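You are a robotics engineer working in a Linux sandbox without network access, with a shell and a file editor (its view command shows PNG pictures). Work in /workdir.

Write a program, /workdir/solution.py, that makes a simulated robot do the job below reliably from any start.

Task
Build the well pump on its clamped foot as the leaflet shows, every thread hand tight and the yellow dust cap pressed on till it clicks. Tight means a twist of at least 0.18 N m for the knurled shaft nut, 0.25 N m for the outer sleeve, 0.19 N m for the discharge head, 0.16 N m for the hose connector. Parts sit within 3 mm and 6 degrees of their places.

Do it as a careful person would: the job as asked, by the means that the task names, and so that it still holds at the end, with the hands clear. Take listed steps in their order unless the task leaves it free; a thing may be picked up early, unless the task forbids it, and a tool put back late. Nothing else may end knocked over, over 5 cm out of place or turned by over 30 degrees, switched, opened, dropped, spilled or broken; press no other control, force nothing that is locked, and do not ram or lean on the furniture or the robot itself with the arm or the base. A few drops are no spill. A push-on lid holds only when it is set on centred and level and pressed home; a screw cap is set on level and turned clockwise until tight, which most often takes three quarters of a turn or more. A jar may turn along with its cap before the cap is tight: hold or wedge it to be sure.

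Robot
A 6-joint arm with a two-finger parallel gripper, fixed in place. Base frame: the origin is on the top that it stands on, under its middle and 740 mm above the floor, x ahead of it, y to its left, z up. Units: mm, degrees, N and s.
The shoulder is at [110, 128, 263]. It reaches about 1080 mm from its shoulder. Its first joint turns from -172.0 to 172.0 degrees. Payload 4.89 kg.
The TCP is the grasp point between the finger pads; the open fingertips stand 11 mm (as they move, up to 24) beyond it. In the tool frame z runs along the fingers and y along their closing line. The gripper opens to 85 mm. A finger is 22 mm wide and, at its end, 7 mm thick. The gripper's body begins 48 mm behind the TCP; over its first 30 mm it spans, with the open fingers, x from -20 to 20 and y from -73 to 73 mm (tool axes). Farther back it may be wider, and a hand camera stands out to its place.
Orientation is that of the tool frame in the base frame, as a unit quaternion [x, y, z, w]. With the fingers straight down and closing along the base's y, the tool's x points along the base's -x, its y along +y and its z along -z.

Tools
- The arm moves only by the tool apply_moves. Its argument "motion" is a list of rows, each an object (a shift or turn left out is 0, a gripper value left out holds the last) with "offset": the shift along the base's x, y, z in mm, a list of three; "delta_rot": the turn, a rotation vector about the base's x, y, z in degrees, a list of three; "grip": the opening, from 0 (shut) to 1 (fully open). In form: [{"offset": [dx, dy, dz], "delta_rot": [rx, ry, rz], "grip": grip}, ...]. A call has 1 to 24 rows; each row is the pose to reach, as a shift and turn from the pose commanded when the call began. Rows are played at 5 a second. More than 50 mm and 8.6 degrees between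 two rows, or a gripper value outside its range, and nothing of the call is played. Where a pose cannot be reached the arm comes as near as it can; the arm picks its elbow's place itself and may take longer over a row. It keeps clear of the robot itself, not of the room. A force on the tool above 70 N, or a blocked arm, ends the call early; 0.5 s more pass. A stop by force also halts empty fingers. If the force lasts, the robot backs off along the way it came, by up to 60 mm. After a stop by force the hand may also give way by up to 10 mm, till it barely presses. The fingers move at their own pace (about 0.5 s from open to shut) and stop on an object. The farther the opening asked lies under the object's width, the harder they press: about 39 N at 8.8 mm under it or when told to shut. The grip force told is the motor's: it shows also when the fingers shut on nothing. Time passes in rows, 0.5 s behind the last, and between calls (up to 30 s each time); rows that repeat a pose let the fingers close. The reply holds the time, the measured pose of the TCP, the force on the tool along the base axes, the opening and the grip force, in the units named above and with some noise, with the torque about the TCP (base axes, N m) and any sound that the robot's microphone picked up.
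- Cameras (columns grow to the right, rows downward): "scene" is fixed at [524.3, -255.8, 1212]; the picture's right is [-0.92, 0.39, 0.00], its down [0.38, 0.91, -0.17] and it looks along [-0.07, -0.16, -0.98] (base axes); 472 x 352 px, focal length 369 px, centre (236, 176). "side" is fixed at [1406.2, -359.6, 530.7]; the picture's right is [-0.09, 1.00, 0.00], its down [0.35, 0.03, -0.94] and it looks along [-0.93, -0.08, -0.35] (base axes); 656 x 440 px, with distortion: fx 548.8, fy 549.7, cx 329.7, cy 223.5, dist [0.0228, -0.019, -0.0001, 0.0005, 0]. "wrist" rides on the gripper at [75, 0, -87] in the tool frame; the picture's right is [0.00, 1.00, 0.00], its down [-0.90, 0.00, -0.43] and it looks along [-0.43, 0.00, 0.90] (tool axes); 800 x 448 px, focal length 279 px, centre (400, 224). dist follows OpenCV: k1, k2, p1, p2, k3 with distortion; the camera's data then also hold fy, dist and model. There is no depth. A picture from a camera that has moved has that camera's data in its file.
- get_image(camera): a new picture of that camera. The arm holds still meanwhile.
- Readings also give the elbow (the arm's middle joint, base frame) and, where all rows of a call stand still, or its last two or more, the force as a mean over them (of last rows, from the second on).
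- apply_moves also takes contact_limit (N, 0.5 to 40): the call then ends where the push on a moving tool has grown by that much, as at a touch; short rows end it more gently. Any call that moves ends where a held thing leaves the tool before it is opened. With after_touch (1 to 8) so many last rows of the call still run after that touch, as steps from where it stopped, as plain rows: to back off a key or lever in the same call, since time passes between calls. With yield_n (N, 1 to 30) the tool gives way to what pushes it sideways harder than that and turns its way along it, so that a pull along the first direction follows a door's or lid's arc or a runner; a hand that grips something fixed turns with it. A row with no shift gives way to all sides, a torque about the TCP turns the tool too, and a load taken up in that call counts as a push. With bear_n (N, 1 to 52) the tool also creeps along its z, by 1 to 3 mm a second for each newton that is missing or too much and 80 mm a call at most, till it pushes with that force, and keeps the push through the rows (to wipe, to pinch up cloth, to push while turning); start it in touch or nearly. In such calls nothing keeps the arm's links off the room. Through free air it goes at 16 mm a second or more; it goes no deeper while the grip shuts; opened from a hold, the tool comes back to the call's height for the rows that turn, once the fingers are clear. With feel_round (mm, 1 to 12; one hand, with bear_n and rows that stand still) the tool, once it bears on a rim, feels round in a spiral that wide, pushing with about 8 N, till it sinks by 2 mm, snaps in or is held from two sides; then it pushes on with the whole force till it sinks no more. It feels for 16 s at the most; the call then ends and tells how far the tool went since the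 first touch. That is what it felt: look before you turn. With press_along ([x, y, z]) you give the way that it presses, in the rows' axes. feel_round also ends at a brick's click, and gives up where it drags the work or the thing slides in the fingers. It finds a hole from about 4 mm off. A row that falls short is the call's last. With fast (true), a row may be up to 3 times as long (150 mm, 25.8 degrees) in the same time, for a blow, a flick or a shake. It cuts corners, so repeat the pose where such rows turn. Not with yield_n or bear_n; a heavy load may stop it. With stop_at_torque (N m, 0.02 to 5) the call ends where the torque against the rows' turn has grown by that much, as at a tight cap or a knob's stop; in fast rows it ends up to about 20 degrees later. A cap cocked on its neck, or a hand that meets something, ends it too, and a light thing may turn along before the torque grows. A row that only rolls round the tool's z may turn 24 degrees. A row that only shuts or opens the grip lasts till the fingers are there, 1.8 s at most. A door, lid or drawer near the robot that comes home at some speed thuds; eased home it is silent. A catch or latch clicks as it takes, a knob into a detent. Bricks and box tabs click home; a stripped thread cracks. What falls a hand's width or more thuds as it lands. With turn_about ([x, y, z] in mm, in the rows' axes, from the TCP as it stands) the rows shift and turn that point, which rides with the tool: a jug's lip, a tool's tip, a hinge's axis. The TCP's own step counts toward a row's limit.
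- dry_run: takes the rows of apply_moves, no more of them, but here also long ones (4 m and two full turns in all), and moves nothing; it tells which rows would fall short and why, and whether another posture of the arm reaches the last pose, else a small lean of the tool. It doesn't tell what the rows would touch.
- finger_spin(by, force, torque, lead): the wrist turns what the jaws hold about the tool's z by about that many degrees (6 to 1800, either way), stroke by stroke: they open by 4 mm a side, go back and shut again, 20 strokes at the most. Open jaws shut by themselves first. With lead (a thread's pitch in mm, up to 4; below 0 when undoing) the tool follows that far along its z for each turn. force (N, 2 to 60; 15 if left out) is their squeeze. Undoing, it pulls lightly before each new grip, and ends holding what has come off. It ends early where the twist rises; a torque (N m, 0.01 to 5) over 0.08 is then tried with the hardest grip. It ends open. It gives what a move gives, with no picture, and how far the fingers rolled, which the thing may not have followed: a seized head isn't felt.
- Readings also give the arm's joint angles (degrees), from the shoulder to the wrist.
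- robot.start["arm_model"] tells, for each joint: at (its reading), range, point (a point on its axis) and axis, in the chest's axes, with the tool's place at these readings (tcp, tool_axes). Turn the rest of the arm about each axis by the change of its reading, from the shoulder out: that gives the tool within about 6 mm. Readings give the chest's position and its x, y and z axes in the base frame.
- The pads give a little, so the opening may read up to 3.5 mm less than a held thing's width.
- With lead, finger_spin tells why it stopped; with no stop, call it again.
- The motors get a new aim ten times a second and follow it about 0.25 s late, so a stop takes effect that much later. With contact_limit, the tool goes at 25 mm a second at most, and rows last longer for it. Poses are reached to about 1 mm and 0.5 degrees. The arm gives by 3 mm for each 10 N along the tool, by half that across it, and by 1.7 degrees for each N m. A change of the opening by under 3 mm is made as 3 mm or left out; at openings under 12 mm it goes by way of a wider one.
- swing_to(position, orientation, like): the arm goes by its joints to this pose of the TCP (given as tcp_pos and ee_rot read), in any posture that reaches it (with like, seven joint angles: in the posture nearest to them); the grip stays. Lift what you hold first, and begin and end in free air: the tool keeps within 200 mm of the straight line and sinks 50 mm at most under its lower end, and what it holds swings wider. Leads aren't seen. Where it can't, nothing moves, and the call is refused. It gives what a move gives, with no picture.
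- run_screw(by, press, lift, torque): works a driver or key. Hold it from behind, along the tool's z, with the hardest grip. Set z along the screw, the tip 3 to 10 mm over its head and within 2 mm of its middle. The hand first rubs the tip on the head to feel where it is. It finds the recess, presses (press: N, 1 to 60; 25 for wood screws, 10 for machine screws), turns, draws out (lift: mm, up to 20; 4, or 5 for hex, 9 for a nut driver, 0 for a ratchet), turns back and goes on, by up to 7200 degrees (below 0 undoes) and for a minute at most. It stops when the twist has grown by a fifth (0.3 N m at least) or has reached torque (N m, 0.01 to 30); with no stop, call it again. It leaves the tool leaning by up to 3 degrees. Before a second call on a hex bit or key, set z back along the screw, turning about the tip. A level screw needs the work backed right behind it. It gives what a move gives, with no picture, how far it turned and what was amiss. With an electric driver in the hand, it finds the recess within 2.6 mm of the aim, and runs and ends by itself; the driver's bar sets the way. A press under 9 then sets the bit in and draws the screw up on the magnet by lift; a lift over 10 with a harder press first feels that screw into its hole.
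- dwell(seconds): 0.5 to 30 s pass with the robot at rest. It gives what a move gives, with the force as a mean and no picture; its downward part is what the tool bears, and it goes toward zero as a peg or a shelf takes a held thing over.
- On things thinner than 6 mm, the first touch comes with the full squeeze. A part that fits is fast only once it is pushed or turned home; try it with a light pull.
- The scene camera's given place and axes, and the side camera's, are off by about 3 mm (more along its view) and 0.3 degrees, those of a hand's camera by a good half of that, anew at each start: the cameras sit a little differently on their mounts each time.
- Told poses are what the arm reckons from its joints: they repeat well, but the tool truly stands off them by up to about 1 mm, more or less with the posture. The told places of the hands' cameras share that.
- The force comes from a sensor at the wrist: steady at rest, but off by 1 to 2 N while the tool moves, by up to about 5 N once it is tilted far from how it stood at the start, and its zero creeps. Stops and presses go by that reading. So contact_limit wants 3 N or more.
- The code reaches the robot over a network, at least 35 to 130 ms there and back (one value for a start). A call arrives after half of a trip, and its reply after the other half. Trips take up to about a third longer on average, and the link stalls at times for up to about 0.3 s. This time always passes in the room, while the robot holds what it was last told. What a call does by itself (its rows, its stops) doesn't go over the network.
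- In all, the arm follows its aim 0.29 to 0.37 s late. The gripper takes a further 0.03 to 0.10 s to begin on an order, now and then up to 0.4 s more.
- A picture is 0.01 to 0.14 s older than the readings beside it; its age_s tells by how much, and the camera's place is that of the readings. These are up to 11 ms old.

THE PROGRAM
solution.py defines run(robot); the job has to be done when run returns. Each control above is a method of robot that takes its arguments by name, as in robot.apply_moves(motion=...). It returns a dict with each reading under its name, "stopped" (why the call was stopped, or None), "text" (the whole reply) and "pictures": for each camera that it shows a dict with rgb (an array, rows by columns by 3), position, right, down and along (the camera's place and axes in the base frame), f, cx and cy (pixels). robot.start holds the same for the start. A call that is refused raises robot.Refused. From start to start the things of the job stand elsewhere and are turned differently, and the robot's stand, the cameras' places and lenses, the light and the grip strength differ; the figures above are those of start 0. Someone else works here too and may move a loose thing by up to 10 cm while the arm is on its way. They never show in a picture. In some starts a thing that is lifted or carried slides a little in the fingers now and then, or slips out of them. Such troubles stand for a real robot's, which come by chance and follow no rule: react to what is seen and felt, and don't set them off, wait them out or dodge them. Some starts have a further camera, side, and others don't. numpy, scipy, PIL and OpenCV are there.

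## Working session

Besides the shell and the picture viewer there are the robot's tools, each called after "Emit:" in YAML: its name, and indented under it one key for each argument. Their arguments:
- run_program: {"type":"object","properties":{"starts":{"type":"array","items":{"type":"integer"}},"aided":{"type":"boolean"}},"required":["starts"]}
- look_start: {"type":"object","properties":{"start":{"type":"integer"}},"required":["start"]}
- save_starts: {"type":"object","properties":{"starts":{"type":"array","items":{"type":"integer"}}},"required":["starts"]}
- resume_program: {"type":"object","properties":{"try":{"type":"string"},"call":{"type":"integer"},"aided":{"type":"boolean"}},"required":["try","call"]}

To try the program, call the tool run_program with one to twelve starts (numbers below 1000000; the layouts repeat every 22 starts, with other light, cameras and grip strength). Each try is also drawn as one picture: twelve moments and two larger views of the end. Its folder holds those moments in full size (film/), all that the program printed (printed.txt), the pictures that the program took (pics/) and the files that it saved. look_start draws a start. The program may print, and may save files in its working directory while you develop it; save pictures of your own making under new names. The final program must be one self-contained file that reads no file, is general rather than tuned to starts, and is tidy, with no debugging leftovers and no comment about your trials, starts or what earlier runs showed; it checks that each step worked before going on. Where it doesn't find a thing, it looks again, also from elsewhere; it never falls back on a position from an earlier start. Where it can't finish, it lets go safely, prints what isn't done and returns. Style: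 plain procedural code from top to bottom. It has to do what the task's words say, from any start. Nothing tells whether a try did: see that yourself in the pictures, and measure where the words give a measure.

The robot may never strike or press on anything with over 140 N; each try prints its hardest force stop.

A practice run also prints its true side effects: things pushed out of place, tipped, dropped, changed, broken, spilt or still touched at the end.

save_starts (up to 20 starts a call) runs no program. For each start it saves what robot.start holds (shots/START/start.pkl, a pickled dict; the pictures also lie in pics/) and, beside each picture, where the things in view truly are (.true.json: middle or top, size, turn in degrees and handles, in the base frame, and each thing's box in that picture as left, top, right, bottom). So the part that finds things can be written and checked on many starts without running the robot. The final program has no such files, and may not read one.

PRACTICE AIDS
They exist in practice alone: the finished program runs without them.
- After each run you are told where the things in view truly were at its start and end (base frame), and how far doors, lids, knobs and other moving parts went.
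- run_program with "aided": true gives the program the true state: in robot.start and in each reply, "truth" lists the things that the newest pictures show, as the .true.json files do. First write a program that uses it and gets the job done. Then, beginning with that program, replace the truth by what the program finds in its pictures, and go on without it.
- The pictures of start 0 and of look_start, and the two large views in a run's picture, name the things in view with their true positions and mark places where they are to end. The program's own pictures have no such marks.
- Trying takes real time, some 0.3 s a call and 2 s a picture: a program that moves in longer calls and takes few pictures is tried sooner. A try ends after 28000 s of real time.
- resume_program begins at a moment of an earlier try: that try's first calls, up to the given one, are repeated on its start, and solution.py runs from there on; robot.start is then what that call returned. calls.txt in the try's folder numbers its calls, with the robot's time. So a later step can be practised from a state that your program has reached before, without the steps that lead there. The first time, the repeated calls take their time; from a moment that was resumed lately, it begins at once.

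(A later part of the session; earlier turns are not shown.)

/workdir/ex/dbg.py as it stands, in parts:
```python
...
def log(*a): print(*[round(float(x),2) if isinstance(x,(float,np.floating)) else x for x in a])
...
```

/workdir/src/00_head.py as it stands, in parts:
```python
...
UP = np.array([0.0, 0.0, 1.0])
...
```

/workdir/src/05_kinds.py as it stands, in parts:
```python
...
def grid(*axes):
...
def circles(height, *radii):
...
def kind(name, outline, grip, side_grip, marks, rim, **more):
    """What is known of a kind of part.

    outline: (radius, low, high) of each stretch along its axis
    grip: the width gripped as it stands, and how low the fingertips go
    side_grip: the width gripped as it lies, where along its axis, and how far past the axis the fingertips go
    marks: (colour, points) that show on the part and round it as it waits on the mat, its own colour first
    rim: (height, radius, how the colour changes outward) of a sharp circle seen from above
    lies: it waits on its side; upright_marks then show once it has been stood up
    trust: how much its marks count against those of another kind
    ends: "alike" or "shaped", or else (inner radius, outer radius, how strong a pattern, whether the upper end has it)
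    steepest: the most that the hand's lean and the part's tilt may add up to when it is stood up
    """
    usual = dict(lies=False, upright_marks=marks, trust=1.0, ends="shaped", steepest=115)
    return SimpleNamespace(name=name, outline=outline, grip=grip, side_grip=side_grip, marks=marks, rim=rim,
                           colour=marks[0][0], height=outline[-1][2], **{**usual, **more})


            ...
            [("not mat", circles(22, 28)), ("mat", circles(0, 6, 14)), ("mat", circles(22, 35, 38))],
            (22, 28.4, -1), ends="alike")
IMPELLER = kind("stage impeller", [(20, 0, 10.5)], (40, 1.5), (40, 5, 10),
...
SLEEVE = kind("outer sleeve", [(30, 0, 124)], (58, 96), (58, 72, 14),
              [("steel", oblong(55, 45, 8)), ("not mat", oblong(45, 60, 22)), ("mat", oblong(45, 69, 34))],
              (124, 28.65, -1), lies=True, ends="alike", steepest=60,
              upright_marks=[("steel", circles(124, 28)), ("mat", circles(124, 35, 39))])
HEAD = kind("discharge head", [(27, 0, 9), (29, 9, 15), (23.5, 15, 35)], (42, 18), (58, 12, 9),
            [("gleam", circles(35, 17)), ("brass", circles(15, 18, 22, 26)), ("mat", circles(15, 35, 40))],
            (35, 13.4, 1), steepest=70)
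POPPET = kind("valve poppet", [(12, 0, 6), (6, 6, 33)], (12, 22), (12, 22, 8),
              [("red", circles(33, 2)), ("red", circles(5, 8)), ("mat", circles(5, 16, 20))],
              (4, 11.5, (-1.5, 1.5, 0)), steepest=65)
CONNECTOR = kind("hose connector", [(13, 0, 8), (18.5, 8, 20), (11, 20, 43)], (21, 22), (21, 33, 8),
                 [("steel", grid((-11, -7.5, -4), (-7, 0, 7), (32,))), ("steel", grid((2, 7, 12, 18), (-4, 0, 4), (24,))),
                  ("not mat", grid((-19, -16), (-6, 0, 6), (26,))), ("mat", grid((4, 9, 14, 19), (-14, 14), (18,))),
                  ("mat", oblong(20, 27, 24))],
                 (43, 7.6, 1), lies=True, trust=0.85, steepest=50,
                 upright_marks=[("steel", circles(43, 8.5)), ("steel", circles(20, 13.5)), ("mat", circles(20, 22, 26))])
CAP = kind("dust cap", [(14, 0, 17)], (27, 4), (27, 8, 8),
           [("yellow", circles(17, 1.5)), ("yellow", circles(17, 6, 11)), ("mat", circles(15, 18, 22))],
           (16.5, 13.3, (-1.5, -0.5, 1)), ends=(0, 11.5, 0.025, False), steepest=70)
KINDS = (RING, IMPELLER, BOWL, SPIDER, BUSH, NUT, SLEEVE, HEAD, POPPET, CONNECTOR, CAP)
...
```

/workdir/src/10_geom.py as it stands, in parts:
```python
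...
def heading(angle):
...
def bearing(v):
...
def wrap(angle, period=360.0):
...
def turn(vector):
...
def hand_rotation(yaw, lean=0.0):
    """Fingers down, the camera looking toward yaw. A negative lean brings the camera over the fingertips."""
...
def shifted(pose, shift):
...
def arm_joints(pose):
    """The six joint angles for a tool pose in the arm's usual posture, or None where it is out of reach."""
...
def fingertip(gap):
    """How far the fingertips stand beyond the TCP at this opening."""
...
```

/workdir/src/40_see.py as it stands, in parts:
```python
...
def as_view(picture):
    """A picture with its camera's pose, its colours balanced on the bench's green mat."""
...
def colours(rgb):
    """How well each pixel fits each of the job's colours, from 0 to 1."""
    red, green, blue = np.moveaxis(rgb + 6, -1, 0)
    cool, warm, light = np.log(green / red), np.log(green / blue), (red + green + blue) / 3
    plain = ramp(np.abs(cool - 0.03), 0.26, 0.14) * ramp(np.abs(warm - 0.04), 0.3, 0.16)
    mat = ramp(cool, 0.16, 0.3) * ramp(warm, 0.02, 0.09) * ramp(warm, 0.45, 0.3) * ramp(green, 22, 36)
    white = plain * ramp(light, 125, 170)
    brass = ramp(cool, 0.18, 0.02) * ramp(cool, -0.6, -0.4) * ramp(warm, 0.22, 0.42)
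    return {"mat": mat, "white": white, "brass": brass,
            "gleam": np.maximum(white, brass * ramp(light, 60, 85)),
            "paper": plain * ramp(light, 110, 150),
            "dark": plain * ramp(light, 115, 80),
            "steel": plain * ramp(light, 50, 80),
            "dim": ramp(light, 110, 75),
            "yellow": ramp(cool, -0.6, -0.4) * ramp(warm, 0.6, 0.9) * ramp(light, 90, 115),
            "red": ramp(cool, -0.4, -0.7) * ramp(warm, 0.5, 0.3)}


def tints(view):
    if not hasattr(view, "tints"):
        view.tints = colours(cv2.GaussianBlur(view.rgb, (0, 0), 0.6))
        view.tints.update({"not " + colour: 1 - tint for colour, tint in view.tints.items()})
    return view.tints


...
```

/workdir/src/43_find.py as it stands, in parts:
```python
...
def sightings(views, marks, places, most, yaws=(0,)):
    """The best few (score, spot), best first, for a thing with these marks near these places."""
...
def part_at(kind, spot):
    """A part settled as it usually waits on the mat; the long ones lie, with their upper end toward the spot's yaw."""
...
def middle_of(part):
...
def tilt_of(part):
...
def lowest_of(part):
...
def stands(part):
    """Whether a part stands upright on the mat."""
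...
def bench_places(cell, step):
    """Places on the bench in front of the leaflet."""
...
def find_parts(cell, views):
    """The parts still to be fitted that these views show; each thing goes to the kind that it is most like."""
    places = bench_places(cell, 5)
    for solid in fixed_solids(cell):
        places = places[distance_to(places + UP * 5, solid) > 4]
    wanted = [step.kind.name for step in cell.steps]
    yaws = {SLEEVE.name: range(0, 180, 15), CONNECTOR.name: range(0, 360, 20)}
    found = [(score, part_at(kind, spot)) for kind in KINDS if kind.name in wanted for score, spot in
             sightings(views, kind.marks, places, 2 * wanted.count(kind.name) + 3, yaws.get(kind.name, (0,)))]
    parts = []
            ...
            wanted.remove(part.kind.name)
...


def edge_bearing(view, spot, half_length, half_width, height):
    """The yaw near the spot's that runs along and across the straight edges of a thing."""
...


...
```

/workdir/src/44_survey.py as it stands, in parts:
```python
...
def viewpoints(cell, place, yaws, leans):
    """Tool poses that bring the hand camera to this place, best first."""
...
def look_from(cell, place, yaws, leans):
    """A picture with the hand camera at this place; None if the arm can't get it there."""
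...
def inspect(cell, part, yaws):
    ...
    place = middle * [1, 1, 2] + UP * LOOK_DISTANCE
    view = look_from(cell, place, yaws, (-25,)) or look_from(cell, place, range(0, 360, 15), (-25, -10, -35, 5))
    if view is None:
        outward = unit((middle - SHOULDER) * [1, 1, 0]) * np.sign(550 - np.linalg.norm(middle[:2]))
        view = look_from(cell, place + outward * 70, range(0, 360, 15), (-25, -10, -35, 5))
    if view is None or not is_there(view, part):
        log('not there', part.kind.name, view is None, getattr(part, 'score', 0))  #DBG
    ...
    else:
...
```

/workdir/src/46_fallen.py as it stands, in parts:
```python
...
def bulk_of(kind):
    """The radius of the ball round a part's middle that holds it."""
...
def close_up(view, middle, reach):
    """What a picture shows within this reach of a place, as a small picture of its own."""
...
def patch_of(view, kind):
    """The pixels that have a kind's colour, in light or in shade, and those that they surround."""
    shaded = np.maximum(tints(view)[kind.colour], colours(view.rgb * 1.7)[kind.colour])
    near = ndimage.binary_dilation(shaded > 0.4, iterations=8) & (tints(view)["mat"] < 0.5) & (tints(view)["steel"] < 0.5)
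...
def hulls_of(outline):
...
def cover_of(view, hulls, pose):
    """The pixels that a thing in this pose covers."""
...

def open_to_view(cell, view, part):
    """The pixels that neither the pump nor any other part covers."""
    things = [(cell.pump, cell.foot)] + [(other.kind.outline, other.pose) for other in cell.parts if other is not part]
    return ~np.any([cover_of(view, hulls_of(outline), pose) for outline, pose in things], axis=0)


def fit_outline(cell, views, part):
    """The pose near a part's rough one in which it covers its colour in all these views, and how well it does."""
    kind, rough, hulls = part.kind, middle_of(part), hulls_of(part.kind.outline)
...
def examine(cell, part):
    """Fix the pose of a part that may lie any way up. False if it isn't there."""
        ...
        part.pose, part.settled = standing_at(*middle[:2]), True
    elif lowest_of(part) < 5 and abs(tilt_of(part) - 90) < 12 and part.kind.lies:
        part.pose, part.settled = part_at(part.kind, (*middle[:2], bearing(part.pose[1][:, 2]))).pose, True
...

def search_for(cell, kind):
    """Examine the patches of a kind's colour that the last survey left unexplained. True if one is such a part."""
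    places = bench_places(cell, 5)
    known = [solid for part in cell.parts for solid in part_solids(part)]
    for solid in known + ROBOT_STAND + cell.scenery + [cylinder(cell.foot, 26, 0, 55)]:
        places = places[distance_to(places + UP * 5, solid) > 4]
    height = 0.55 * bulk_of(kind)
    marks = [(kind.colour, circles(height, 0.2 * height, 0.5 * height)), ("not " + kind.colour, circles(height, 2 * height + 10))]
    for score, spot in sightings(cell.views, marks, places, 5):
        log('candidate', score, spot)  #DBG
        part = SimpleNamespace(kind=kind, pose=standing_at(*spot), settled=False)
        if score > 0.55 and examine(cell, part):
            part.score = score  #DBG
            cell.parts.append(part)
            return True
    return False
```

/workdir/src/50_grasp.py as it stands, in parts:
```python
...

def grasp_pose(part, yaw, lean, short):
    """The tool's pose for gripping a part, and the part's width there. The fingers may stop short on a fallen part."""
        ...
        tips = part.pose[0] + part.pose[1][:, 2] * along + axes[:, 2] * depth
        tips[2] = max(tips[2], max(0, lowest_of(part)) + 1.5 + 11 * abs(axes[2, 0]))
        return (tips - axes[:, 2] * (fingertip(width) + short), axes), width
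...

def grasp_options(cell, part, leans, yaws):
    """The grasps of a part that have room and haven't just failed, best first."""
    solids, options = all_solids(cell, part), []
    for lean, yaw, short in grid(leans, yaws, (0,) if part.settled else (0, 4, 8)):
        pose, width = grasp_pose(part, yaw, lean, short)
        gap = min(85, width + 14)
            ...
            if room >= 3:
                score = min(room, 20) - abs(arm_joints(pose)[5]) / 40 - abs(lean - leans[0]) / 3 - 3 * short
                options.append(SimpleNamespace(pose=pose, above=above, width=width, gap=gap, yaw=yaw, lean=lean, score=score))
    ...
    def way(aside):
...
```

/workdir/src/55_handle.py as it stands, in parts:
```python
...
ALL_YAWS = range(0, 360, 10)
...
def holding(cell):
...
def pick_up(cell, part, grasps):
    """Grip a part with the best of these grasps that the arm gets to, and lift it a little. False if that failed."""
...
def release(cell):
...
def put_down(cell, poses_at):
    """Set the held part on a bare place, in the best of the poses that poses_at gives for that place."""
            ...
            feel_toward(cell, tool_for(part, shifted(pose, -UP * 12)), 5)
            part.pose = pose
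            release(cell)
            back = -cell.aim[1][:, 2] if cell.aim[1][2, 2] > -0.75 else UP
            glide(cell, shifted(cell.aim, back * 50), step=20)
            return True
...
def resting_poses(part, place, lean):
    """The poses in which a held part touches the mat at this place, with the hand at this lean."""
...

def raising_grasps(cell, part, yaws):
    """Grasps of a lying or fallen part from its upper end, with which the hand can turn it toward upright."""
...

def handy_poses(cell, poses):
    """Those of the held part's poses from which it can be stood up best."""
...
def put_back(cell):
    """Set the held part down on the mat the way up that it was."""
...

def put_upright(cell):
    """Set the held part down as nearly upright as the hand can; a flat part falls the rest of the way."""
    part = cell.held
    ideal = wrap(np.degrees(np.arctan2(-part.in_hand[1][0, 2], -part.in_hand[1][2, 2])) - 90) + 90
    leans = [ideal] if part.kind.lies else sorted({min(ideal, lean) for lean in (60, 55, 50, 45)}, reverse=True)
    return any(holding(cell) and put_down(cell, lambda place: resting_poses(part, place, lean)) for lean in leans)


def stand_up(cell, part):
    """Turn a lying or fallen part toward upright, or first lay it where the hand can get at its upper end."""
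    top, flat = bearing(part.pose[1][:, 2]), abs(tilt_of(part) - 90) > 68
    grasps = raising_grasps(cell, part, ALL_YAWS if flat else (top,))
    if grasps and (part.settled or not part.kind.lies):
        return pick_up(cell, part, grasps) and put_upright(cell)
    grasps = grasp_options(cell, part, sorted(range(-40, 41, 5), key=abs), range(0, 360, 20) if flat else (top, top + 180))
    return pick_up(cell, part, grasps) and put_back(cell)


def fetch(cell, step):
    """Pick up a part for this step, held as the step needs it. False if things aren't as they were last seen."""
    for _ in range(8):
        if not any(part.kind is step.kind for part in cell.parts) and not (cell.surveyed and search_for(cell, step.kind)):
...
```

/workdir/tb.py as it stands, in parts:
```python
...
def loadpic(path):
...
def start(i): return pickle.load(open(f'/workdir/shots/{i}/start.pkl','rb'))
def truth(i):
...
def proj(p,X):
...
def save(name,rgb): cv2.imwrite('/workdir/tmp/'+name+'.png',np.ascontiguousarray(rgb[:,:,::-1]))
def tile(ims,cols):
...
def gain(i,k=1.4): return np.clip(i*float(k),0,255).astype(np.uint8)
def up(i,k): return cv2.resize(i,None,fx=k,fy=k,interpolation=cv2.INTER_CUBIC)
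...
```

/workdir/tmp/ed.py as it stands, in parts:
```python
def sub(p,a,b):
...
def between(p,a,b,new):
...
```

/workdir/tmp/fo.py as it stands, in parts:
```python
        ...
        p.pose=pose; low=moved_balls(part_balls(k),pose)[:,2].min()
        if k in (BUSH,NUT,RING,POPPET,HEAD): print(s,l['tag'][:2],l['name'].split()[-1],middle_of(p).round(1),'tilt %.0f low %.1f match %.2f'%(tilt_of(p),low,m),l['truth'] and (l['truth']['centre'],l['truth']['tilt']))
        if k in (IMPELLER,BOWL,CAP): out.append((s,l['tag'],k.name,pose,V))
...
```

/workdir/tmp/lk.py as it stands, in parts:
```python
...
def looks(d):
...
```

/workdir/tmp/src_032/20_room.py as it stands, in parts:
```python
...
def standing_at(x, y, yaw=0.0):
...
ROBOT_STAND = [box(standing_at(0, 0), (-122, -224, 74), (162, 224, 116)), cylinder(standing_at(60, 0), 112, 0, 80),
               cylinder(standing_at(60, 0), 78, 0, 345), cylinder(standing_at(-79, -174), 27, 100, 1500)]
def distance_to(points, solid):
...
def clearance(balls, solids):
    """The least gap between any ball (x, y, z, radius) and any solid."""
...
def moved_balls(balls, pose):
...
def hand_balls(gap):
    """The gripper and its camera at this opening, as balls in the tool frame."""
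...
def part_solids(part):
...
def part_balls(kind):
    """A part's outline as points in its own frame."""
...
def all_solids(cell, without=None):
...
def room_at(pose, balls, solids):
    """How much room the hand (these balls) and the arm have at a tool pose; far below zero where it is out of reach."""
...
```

```bash
cd /workdir && cat > tmp/fo2.py <<'E'
import sys,time; sys.path.insert(0,'tmp')
from lk import *
kinds={k.name:k for k in KINDS}
ims=[]
for arg in sys.argv[1:]:
    d,name,idx=arg.split(':')
    L=[l for l in looks('runs/'+d) if name in l['name']]
    for i in idx.split(','):
        l=L[int(i)]; V=l['views']
        for v in V: v.rgb=v.rgb.astype(np.float32)
        k=kinds[l['name']]
        cell=SimpleNamespace(foot=l['foot'],scenery=l['scenery'],pump=l['pump'],held=None,parts=[SimpleNamespace(kind=kinds[n],pose=p) for n,p in l['others']])
        p=SimpleNamespace(kind=k,pose=l['pose']); m0=middle_of(p)
        p.pose,m=fit_outline(cell,V,p)
        print(arg,i,len(L),m0,middle_of(p).round(1),'tilt %.0f low %.1f match %.2f'%(tilt_of(p),lowest_of(p),m))
        row=[]
        for v in V:
            c=close_up(v,middle_of(p),1.5*bulk_of(k)+8); im=gain(c.rgb,1.1)
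            sh=cover_of(c,hulls_of(k.outline),p.pose); im[sh&~ndimage.binary_erosion(sh)]=(255,0,255)
            pa=patch_of(c,k); im[pa&~ndimage.binary_erosion(pa)]=(0,255,255); row.append(im)
        ims+=row+[np.zeros_like(row[0])]*(4-len(row))
save('fo',up(tile(ims,8),1))
E
python3 tmp/fo2.py 036_start3:sleeve:0,1 036_start20:connector:0,1 036_start5:connector:0 036_start12:sleeve:0
```

```text
036_start3:sleeve:0,1 0 34 [ 348.15 -470.86   29.5 ] [ 332.5 -486.7   30. ] tilt 90 low -0.3 match 0.53
036_start3:sleeve:0,1 1 34 [ 326.22 -504.75   34.65] [ 327.8 -506.4   68.9] tilt 145 low 0.9 match 0.58
036_start20:connector:0,1 0 7 [ 393.74 -567.51   16.  ] [ 394.  -568.6   17.1] tilt 106 low -0.1 match 0.69
036_start20:connector:0,1 1 7 [ 413.02 -573.57   17.23] [ 411.4 -573.9   17.1] tilt 107 low -0.2 match 0.72
036_start5:connector:0 0 1 [ 568.41 -119.96   16.  ] [ 556.4 -117.    22.1] tilt 3 low -0.0 match 0.75
036_start12:sleeve:0 0 7 [ -59.41 -368.13   29.5 ] [ -69.1 -368.    29.8] tilt 90 low -0.3 match 0.93
```

View /workdir/tmp/fo.png

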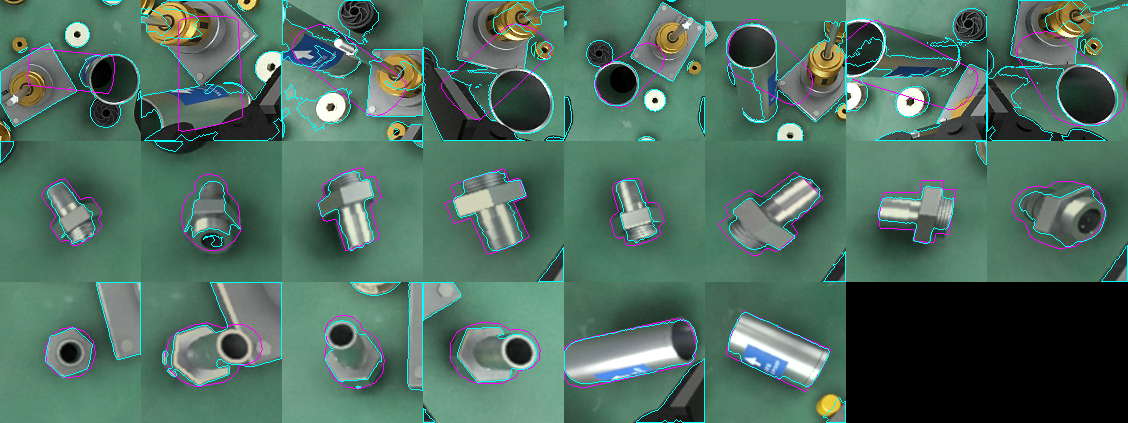

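```bash
cd /workdir && cat > tmp/sv.py <<'E'
import sys,time; sys.path.insert(0,'tmp')
from lk import *
def surveys(run):
    out=[];cur=[]
    for f in sorted(glob.glob(f'runs/{run}/pics/*wrist.json'),key=lambda f:int(os.path.basename(f).split('_')[0])):
        z=json.load(open(f))['position'][2]
        if abs(z-450)<4: cur.append(f[:-5]+'.png')
        elif cur: out.append(cur); cur=[]
    return out+([cur] if cur else [])
if __name__=='__main__':
    SM=[("steel", circles(124, 28.3)), ("not mat", circles(124, 12, 22)), ("dim", circles(124,6)), ("mat", circles(124, 35, 39))]
    SM2=[("not mat", circles(124, 12, 24)), ("steel", circles(124, 28.3)), ("dim", circles(124,6)), ("mat", circles(124, 35, 39))]
    CM=CONNECTOR.upright_marks
    CM2=[("steel", circles(20, 13.5)), ("steel", circles(43, 8.5)), ("dim", circles(43,2)), ("mat", circles(20, 22, 26))]
    for run,ids,c,marks in (('036_start3',(0,1,2,3),(339,-534),(SM,SM2)),('036_start20',(0,-2,-1),(409,-572),(CM,CM2)),('036_start5',(0,-1),(557,-117),(CM,CM2)),('036_start12',(0,),(-69,-364),(SM2,CM2))):
        S=surveys(run)
        for i in ids:
            V=[as_view(loadpic(f)) for f in S[i]]
            places=grid(np.arange(c[0]-400,c[0]+400,5),np.arange(c[1]-400,c[1]+400,5),(0,))
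            for m in marks:
                print(run,i,len(V),[('%.2f'%s,int(np.linalg.norm(p[:2]-c))) for s,p in sightings(V,m,places,4)])
E
python3 tmp/sv.py
```

```text
036_start3 0 6 [('0.63', 202), ('0.62', 182), ('0.62', 444), ('0.62', 455)]
036_start3 0 6 [('0.63', 202), ('0.62', 182), ('0.62', 444), ('0.61', 455)]
036_start3 1 6 [('0.77', 4), ('0.61', 50), ('0.61', 442), ('0.61', 455)]
036_start3 1 6 [('0.78', 4), ('0.61', 50), ('0.61', 443), ('0.61', 455)]
036_start3 2 6 [('0.77', 4), ('0.61', 439), ('0.61', 454), ('0.61', 424)]
036_start3 2 6 [('0.78', 4), ('0.61', 424), ('0.60', 456), ('0.60', 439)]
036_start3 3 6 [('0.77', 4), ('0.61', 47), ('0.61', 454), ('0.61', 443)]
036_start3 3 6 [('0.78', 4), ('0.61', 442), ('0.60', 456), ('0.60', 423)]
036_start20 0 6 [('0.90', 103), ('0.89', 115), ('0.87', 101), ('0.84', 245)]
036_start20 0 6 [('0.78', 256), ('0.77', 104), ('0.75', 103), ('0.71', 216)]
036_start20 -2 6 [('0.90', 113), ('0.87', 91), ('0.86', 297), ('0.83', 120)]
036_start20 -2 6 [('0.76', 105), ('0.76', 301), ('0.71', 82), ('0.71', 216)]
036_start20 -1 6 [('0.97', 2), ('0.89', 113), ('0.86', 297), ('0.85', 92)]
036_start20 -1 6 [('0.98', 2), ('0.76', 301), ('0.76', 105), ('0.72', 339)]
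036_start5 0 6 [('0.88', 371), ('0.87', 78), ('0.85', 344), ('0.85', 179)]
036_start5 0 6 [('0.75', 184), ('0.75', 67), ('0.71', 82), ('0.67', 246)]
036_start5 -1 6 [('0.99', 2), ('0.89', 371), ('0.86', 76), ('0.85', 344)]
036_start5 -1 6 [('0.99', 2), ('0.74', 184), ('0.71', 83), ('0.67', 245)]
036_start12 0 7 [('0.67', 155), ('0.67', 403), ('0.65', 151), ('0.64', 375)]
036_start12 0 7 [('0.74', 318), ('0.71', 193), ('0.70', 267), ('0.70', 431)]
```

View /workdir/shots/12/pics/000_scene.png

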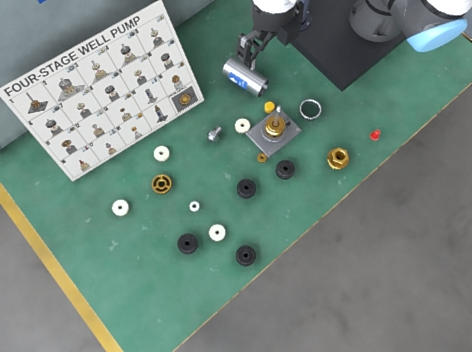

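```bash
cd /workdir && cat > tmp/s12.py <<'E'
import sys,time; sys.path.insert(0,'tmp')
from lk import *
kinds={k.name:k for k in KINDS}
l=[l for l in looks('runs/036_start12') if 'sleeve' in l['name']][0]
cell=SimpleNamespace(foot=l['foot'],scenery=l['scenery'],pump=l['pump'],held=None,missed=[],parts=[SimpleNamespace(kind=kinds[n],pose=p) for n,p in l['others']],reply={'joint angles':[0]*7})
cell.mount=(np.array([75,0,-87.]),np.eye(3))
p=part_at(SLEEVE,(-69,-364,-168)); cell.parts.append(p)
m=middle_of(p)
print('foot',cell.foot[0])
for off in ((0,0),(0,-70),(50,-50),(70,0),(-50,-50)):
    print(off,[ (lean,[int(bearing(q[1][:,1])-90)%360 for q in viewpoints(cell,m*[1,1,2]+UP*235+[*off,0],range(0,360,15),(lean,))]) for lean in (-25,-10,-35,5)])
for top in (-168,12):
    print(top,[(g.lean,round(g.score,1)) for g in grasp_options(cell,p,range(-60,61,10),(top,))])
for top in (-168,12):
  for lean in range(-60,61,15):
    pose,w=grasp_pose(p,top,lean,0); j=arm_joints(pose)
    print(top,lean,None if j is None else j.round(0),[round(float(room_at(pose,hand_balls(72),[s]*4)),0) for s in ROBOT_STAND],round(room_at(pose,hand_balls(72),all_solids(cell,p))))
print([x for x in open('runs/036_start12/printed.txt') if 'no route' in x][:4])
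E
python3 tmp/s12.py; python3 -c "
import pickle;s=pickle.load(open('/workdir/shots/12/start.pkl','rb'));print(s['tcp_pos'],s['joint angles'])"
```

```text
foot [ 100.25 -410.13    0.  ]
(0, 0) [(-25, []), (-10, []), (-35, []), (5, [])]
(0, -70) [(-25, []), (-10, []), (-35, []), (5, [])]
(50, -50) [(-25, [345, 0, 330, 15]), (-10, []), (-35, [345, 0, 330, 15, 315]), (5, [])]
(70, 0) [(-25, [345, 0, 330, 15, 315]), (-10, []), (-35, [345, 330, 0, 15, 315, 29]), (5, [])]
(-50, -50) [(-25, []), (-10, []), (-35, []), (5, [])]
-168 []
12 []
-168 -60 [-145.   41.  110.   94.   70.   12.] [26.0, 26.0, -7.0, -18.0] -132
-168 -45 [-143.   33.  119.  110.   73.   18.] [44.0, 44.0, -7.0, -26.0] -84
-168 -30 [-140.   27.  128.  127.   76.   25.] [47.0, 47.0, -7.0, -39.0] -39
-168 -15 [-136.   23.  135.  145.   82.   31.] [47.0, 47.0, -7.0, -55.0] -55
-168 0 [-131.   23.  142.  165.   90.   37.] [47.0, 47.0, -7.0, -75.0] -75
-168 15 [-124.   28.  147.  185.  100.   43.] [47.0, 47.0, -7.0, -66.0] -66
-168 30 [-116.   38.  148.  205.  113.   48.] [37.0, 47.0, -7.0, -36.0] -36
-168 45 [-108.   50.  147.  224.  128.   50.] [-14.0, 26.0, -7.0, -6.0] -13
-168 60 [-102.   63.  141.  239.  143.   49.] [-67.0, -8.0, -8.0, -8.0] -63
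12 -60 [-102.   63.  141.  239.  143. -131.] [-67.0, 26.0, -7.0, 19.0] -63
12 -45 [-108.   50.  147.  224.  128. -130.] [-14.0, 44.0, -7.0, -6.0] -13
12 -30 [-116.   38.  148.  205.  113. -132.] [37.0, 47.0, -7.0, -36.0] -36
12 -15 [-124.   28.  147.  185.  100. -137.] [47.0, 47.0, -7.0, -66.0] -66
12 0 [-131.   23.  142.  165.   90. -143.] [47.0, 47.0, -7.0, -75.0] -75
12 15 [-136.   23.  135.  145.   82. -149.] [47.0, 47.0, -7.0, -55.0] -55
12 30 [-140.   27.  128.  127.   76. -155.] [47.0, 47.0, -7.0, -39.0] -39
12 45 [-143.   33.  119.  110.   73. -162.] [26.0, 26.0, -7.0, -26.0] -84
12 60 [-145.   41.  110.   94.   70. -168.] [-8.0, -8.0, -8.0, -18.0] -132
[]
[59.8, -432.8, 361.5] [-108.0, -9.8, 0.0, 111.4, 101.5, 90.0, -108.0]
```

View /workdir/runs/036_start12/film.png

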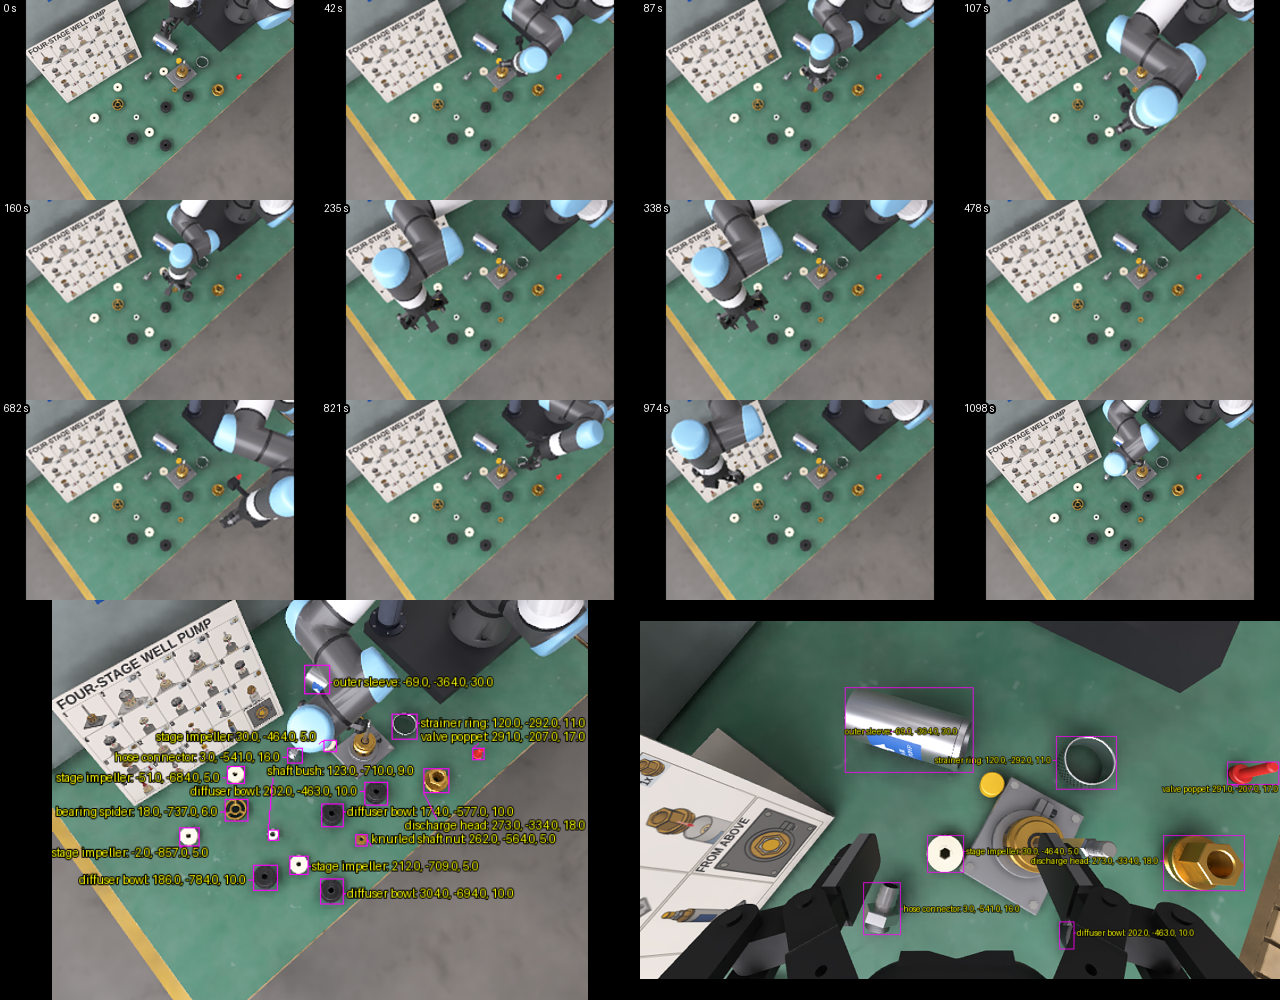

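```bash
cd /workdir && cat > tmp/post.py <<'E'
from tb import *
ims=[]
for i in (0,12,34,1,2,3,5,8):
    f=f'/workdir/shots/{i}/pics/000_side.png'
    if not os.path.exists(f): continue
    p=loadpic(f); im=p['rgb'].copy()
    for z in range(100,1300,100):
        u=proj(p,[-79,-174,z]); cv2.circle(im,(int(u[0]),int(u[1])),2,(255,0,255),-1)
    ims.append(im); print(i)
save('post',tile(ims[:4],2))
E
python3 tmp/post.py
```

```text
0
12
34
1
2
3
5
8
```

View /workdir/tmp/post.png

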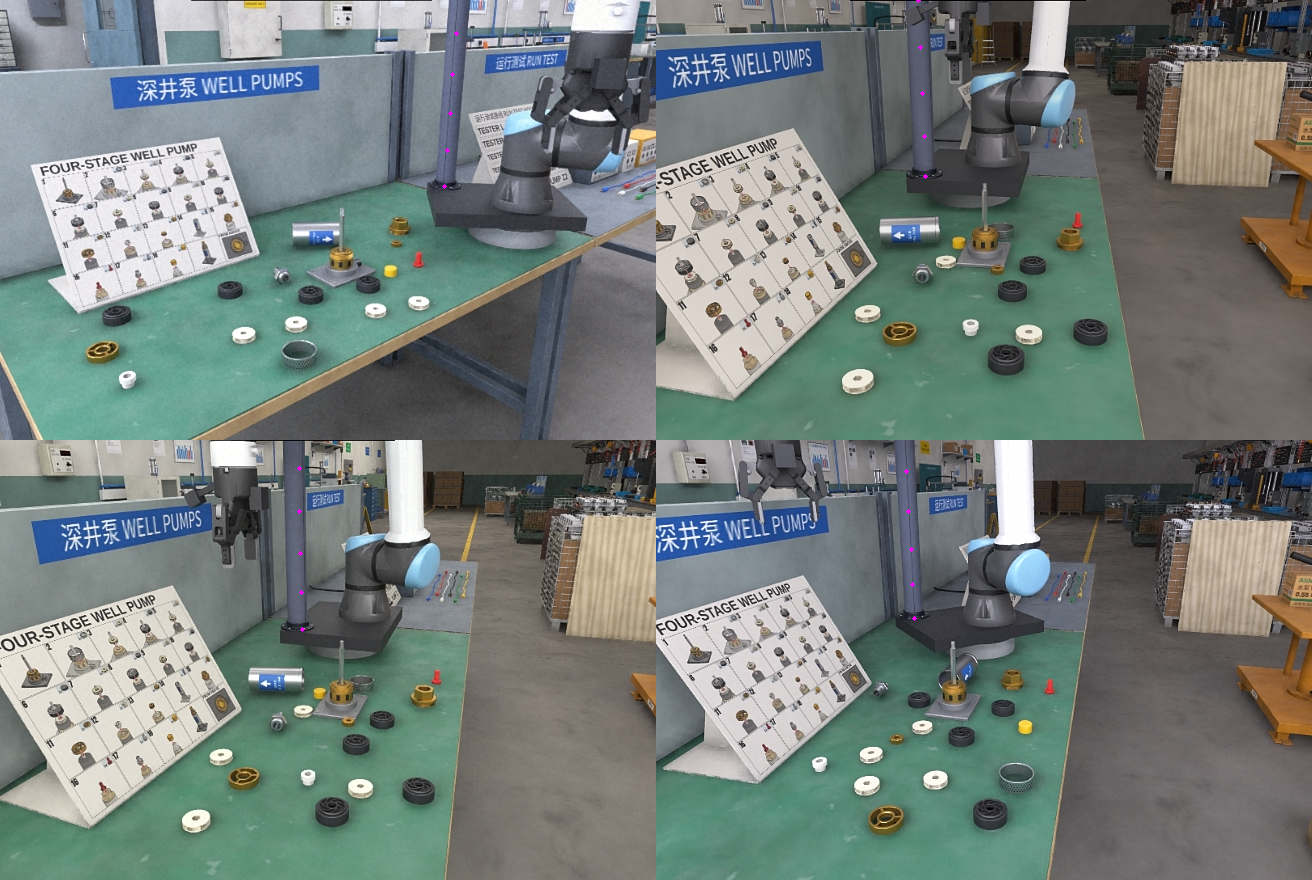

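```bash
cd /workdir && cat > tmp/s12b.py <<'E'
import sys,time; sys.path.insert(0,'tmp')
from lk import *
kinds={k.name:k for k in KINDS}
for i in (12,34):
    print(i,[(t['name'][-6:],t['centre']) for t in truth(i) if t['name'] in ('outer sleeve','hose connector','valve poppet')])
l=[l for l in looks('runs/036_start12') if 'sleeve' in l['name']][0]
cell=SimpleNamespace(foot=l['foot'],scenery=l['scenery'],pump=l['pump']+[(29,22,44),(25.5,54,134),(13,134,152)],held=None,missed=[],parts=[SimpleNamespace(kind=kinds[n],pose=p) for n,p in l['others'] if kinds[n] in (HEAD,POPPET,CONNECTOR,CAP)],reply={'joint angles':[0]*7})
p=part_at(SLEEVE,(-69,-364,-168)); cell.parts.append(p)
S=all_solids(cell,p); B=hand_balls(72); res=[]
ax=p.pose[1][:,2]
for top,lean,roll,along in grid((-168,12),range(-60,61,10),range(-40,41,10),(15,30,45,62)):
    axes=turn(ax*roll)@hand_rotation(top,lean)
    tips=p.pose[0]+ax*along+axes[:,2]*10
    pose=(tips-axes[:,2]*fingertip(58),axes)
    r=room_at(pose,B,S)
    if r>-10: res.append((round(r),top,lean,roll,along,round(room_at(shifted(pose,UP*45),B,S)),round(moved_balls(B,pose)[:,2].min()-3.6),arm_joints(pose).round(0)))
for r in sorted(res,key=lambda r:-r[0])[:25]: print(*r)
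E
python3 tmp/s12b.py
```

```text
12 [('poppet', [291.0, -207.0, 17.0]), ('sleeve', [-69.0, -364.0, 30.0]), ('nector', [3.0, -541.0, 16.0])]
34 [('poppet', [291.0, -207.0, 17.0]), ('sleeve', [-70.0, -364.0, 30.0]), ('nector', [3.0, -541.0, 16.0])]
11 -168.0 40.0 0.0 30.0 11 18 [-103.   44.  149.  213.  125.   58.]
11 12.0 -40.0 0.0 30.0 11 18 [-103.   44.  149.  213.  125. -122.]
8 -168.0 40.0 0.0 15.0 15 18 [-101.   43.  149.  210.  126.   61.]
8 12.0 -40.0 0.0 15.0 15 18 [-101.   43.  149.  210.  126. -119.]
8 12.0 -20.0 -40.0 45.0 4 -4 [-105.   33.  124.  130.  126. -116.]
5 -168.0 40.0 -10.0 62.0 2 12 [-106.   41.  144.  199.  129.   54.]
5 12.0 -40.0 -10.0 62.0 2 12 [-106.   41.  144.  199.  129. -126.]
3 -168.0 30.0 -10.0 30.0 1 12 [-106.   32.  145.  184.  121.   57.]
3 12.0 -30.0 -10.0 30.0 1 12 [-106.   32.  145.  184.  121. -123.]
3 12.0 -20.0 -30.0 30.0 3 1 [-106.   29.  131.  143.  121. -118.]
2 -168.0 20.0 -40.0 62.0 -3 -4 [-107.   34.  124.  131.  126.   62.]
2 -168.0 30.0 -30.0 62.0 4 0 [-105.   33.  133.  155.  130.   59.]
2 -168.0 40.0 0.0 45.0 2 18 [-106.   44.  149.  214.  125.   55.]
2 12.0 -40.0 0.0 45.0 2 18 [-106.   44.  149.  214.  125. -125.]
2 12.0 -30.0 -30.0 62.0 4 0 [-105.   33.  133.  155.  130. -121.]
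2 12.0 -20.0 -40.0 62.0 -3 -4 [-107.   34.  124.  131.  126. -118.]
2 12.0 -10.0 -40.0 15.0 0 -3 [-106.   32.  122.  122.  117. -114.]
1 -168.0 30.0 -20.0 45.0 4 6 [-106.   32.  139.  169.  125.   58.]
1 12.0 -30.0 -20.0 45.0 4 6 [-106.   32.  139.  169.  125. -122.]
0 -168.0 20.0 -20.0 15.0 1 7 [-106.   27.  138.  157.  117.   60.]
0 12.0 -20.0 -20.0 15.0 1 7 [-106.   27.  138.  157.  117. -120.]
-1 -168.0 30.0 -10.0 15.0 9 12 [-104.   31.  145.  182.  121.   60.]
-1 12.0 -30.0 -10.0 15.0 9 12 [-104.   31.  145.  182.  121. -120.]
-2 -168.0 30.0 -40.0 62.0 6 -5 [-104.   35.  127.  139.  134.   63.]
-2 -168.0 30.0 -20.0 62.0 -4 6 [-108.   32.  139.  170.  126.   55.]
```

```bash
cd /workdir && python3 - <<'E'
import sys; sys.path.insert(0,'/workdir/tmp')
from ed import *
K='src/05_kinds.py'
sub(K,'usual = dict(lies=False, upright_marks=marks, trust=1.0, ends="shaped", steepest=115)','usual = dict(colour=marks[0][0], lies=False, upright_marks=marks, trust=(1.0, 1.0), ends="shaped", steepest=115)')
sub(K,'                           colour=marks[0][0], height=','                           height=')
sub(K,'trust: how much its marks count against those of another kind','trust: how much its marks and its upright_marks count against those of another kind')
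sub(K,'(22, 28.4, -1), ends="alike")','(22, 28.4, -1), colour="steel", ends="alike")')
sub(K,'''lies=True, ends="alike", steepest=60,
              upright_marks=[("steel", circles(124, 28)), ("mat", circles(124, 35, 39))])''','''lies=True, trust=(1.0, 1.15), ends="alike", steepest=60,
              upright_marks=[("not mat", circles(124, 12, 24)), ("steel", circles(124, 28.3)), ("dim", circles(124, 6)),
                             ("mat", circles(124, 35, 39))])''')
sub(K,'''trust=0.85, steepest=50,
                 upright_marks=[("steel", circles(43, 8.5)), ("steel", circles(20, 13.5)), ("mat", circles(20, 22, 26))])''','''trust=(0.85, 0.9), steepest=55,
                 upright_marks=[("steel", circles(20, 13.5)), ("steel", circles(43, 8.5)), ("dim", circles(43, 2)),
                                ("mat", circles(20, 22, 26))])''')
sub(K,'[(13, 0, 8), (18.5, 8, 20), (11, 20, 43)]','[(12.5, 0, 8), (17.5, 8, 20), (10, 20, 43)]')
F='src/43_find.py'
between(F,'    found = [(score, part_at','def edge_bearing','''    found = [(score * kind.trust[0], part_at(kind, spot)) for kind in KINDS if kind.name in wanted
             for score, spot in sightings(views, kind.marks, places, 2 * wanted.count(kind.name) + 3, yaws.get(kind.name, (0,)))
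             if score > 0.62]
    kind = cell.steps[0].kind
    if kind.lies:
        found += [(score * kind.trust[1], SimpleNamespace(kind=kind, pose=standing_at(*spot)))
                  for score, spot in sightings(views, kind.upright_marks, places, 3) if score > 0.68]
    parts = []
    for score, part in sorted(found, key=lambda entry: -entry[0]):
        body = moved_balls(part_balls(part.kind), part.pose)
        taken = [solid for other in parts for solid in part_solids(other)]
        inside = clearance(np.append(middle_of(part), 0)[None], taken) < 6 or clearance(body, taken) < -8
        if part.kind.name in wanted and not inside:
            wanted.remove(part.kind.name)
            part.settled = part.kind is SLEEVE or part.kind.name not in cell.dropped
            parts.append(part)
            part.score = score  #DBG
    return parts


''')
S='src/44_survey.py'
between(S,'    view = look_from(cell, place, yaws, (-25,)) or','    if view is None or not is_there','''    view = look_from(cell, place, yaws, (-25,))
    for aside in [np.zeros(3)] + [heading(way) * length for length in (50, 90) for way in range(0, 360, 45)]:
        view = view or look_from(cell, place + aside, range(0, 360, 15), (-25, -10, -35, 5))
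''')
L='src/46_fallen.py'
sub(L,'colours(view.rgb * 1.7)[kind.colour])','colours(1.7 * view.rgb)[kind.colour])')
between(L,'def open_to_view','def fit_outline','''def open_to_view(cell, view, part):
    """The pixels that neither the pump nor any other part covers, nor the foot's plate if it has the part's colour."""
    things = [(hulls_of(other.kind.outline), other.pose) for other in cell.parts if other is not part]
    plate = [grid((-62, 62), (-47, 47), (0, 10)), grid((-54, 54), (-14, 14), (10, 23))] if part.kind.colour == "steel" else []
    return ~np.any([cover_of(view, *thing) for thing in things + [(hulls_of(cell.pump) + plate, cell.foot)]], axis=0)


''')
sub(L,'abs(tilt_of(part) - 90) < 12 and part.kind.lies','abs(tilt_of(part) - 90) < 12 and part.kind is SLEEVE')
between(L,'def search_for',None,'''def search_for(cell, kind):
    """Examine the patches of a kind's colour that the last survey left unexplained. True if one is such a part."""
    part, views = SimpleNamespace(kind=kind), []
    for view in cell.views:
        unexplained = ndimage.binary_erosion(open_to_view(cell, view, part), iterations=2) * tints(view)[kind.colour]
        views.append(SimpleNamespace(**{**vars(view), "tints": {"own": unexplained, "other": 1 - unexplained}}))
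    places, height = bench_places(cell, 5), 0.55 * bulk_of(kind)
    for solid in ROBOT_STAND + cell.scenery:
        places = places[distance_to(places + UP * 5, solid) > 4]
    marks = [("own", circles(height, 0.2 * height, 0.5 * height)), ("other", circles(height, 2 * height + 10))]
    for score, spot in sightings(views, marks, places, 4):
        log('candidate', score, spot)  #DBG
        part.pose, part.settled = standing_at(*spot), False
        if score > 0.55 and examine(cell, part):
            part.score = score  #DBG
            cell.parts.append(part)
            return True
    return False
''')
sub('src/40_see.py','''        view.tints.update({"not " + colour: 1 - tint for colour, tint in view.tints.items()})
''','')
sub('src/40_see.py','{"mat": mat, "white"','{"mat": mat, "not mat": 1 - mat, "white"')
G='src/50_grasp.py'
between(G,'def grasp_pose','        tips[2] = max','''def grasp_pose(part, yaw, lean, slide, short):
    """The tool's pose for gripping a part, and the part's width there.

    On a part that doesn't stand, the grasp may slide along its axis from the usual place and stop short of the usual depth.
    """
    axes = hand_rotation(yaw, lean)
    if not stands(part):
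        width, along, depth = part.kind.side_grip
        tips = part.pose[0] + part.pose[1][:, 2] * (along + slide) + axes[:, 2] * depth
''')
sub(G,'def grasp_options(cell, part, leans, yaws):','def grasp_options(cell, part, leans, yaws, slides=(0,)):')
sub(G,'''    for lean, yaw, short in grid(leans, yaws, (0,) if part.settled else (0, 4, 8)):
        pose, width = grasp_pose(part, yaw, lean, short)''','''    for lean, yaw, slide, short in grid(leans, yaws, slides, (0,) if part.settled else (0, 4, 8)):
        pose, width = grasp_pose(part, yaw, lean, slide, short)''')
sub(G,'abs(lean - leans[0]) / 3 - 3 * short','abs(lean - leans[0]) / 3 - abs(slide) / 5 - 3 * short')
H='src/55_handle.py'
sub(H,'''            part.pose = pose
            release(cell)
''','''            part.pose = pose
            part.settled = part.settled and (stands(part) or part.kind is SLEEVE)
            release(cell)
''')
between(H,'def raising_grasps','def handy_poses','''def tilt_to_lose(part):
    """How far to turn a part toward upright at one go: all the way, or till it lies if the hand can't lean that much."""
    tilt = tilt_of(part)
    return tilt if tilt <= part.kind.steepest + 66 else tilt - 105


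def raising_grasps(cell, part, yaws):
    """Grasps of a lying or fallen part from its upper end, with which the hand can turn it toward upright."""
    tilt = tilt_to_lose(part)
    leans = [lean for lean in range(-70, 36, 5) if lean <= part.kind.steepest - tilt + 1]
    return grasp_options(cell, part, sorted(leans, key=lambda lean: abs(lean + tilt / 2))[:7], yaws)


''')
between(H,'def put_upright','def fetch','''def put_upright(cell):
    """Set the held part down as nearly upright as the hand can; a flat part falls the rest of the way."""
    part = cell.held
    upright = wrap(np.degrees(np.arctan2(-part.in_hand[1][0, 2], -part.in_hand[1][2, 2])) - 90) + 90
    ideal = upright - tilt_of(part) + tilt_to_lose(part)
    leans = [ideal] if part.kind is SLEEVE else sorted({min(ideal, lean) for lean in (60, 55, 50, 45)}, reverse=True)
    return any(holding(cell) and put_down(cell, lambda place: resting_poses(part, place, lean)) for lean in leans)


def stand_up(cell, part):
    """Turn a lying or fallen part toward upright, or first lay it where the hand can get at its upper end."""
    top, flat = bearing(part.pose[1][:, 2]), abs(tilt_of(part) - 90) > 68
    grasps = raising_grasps(cell, part, ALL_YAWS if flat else (top,))
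    if grasps and (part.settled or part.kind is not SLEEVE):
        return pick_up(cell, part, grasps) and put_upright(cell)
    grasps = grasp_options(cell, part, sorted(range(-45, 46, 5), key=abs), range(0, 360, 20) if flat else (top, top + 180),
                           (0, -20, -42, 20) if part.kind is SLEEVE else (0,))
    return pick_up(cell, part, grasps) and put_back(cell)


''')
E
python3 tmp/fo.py 19 20 2 | sed 's/np.float64//g' | cut -c1-120 | egrep "ring"; python3 tmp/fo2.py 036_start20:connector:0,1,2,6 036_start5:connector:0 036_start19:ring:0 036_start3:ring:0 036_start12:ring:0
```

```text
19 up ring [ 594.9 -531.9   11.3] tilt 1 low 0.0 match 0.87 None
19 fl ring [ 606.3 -526.8   11.1] tilt 180 low -0.0 match 0.88 None
20 up ring [ 307.5 -296.5   11.3] tilt 0 low 0.1 match 0.88 None
20 fl ring [ 417.4 -411.6   11.2] tilt 180 low -0.0 match 0.88 None
2 up ring [ 277.5 -485.3   12.2] tilt 3 low -0.0 match 0.88 None
2 fl ring [ 353.4 -490.6   12. ] tilt 178 low -0.0 match 0.91 None
036_start20:connector:0,1,2,6 0 7 [ 393.74 -567.51   16.  ] [ 394.4 -568.5   16. ] tilt 107 low -0.3 match 0.75
036_start20:connector:0,1,2,6 1 7 [ 413.02 -573.57   17.23] [ 408.3 -578.4   21.9] tilt 2 low -0.0 match 0.62
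036_start20:connector:0,1,2,6 2 7 [ 413.02 -573.57   17.19] [ 414.3 -573.9   17.1] tilt 90 low -0.4 match 0.73
036_start20:connector:0,1,2,6 6 7 [ 406.52 -566.36   21.5 ] [ 408.7 -571.9   21.6] tilt 0 low 0.0 match 0.75
036_start5:connector:0 0 1 [ 568.41 -119.96   16.  ] [ 557.4 -116.9   21.5] tilt 0 low 0.0 match 0.84
036_start19:ring:0 0 1 [ 586.44 -475.8    11.  ] [ 585.5 -474.6   22.4] tilt 26 low -0.1 match 0.89
036_start3:ring:0 0 2 [ 440.86 -358.5     6.  ] [ 441.1 -359.3    6. ] tilt 0 low 0.0 match 0.93
036_start12:ring:0 0 1 [ 119.45 -292.81   11.  ] [ 119.8 -292.5   11.9] tilt 1 low 0.1 match 0.85
```

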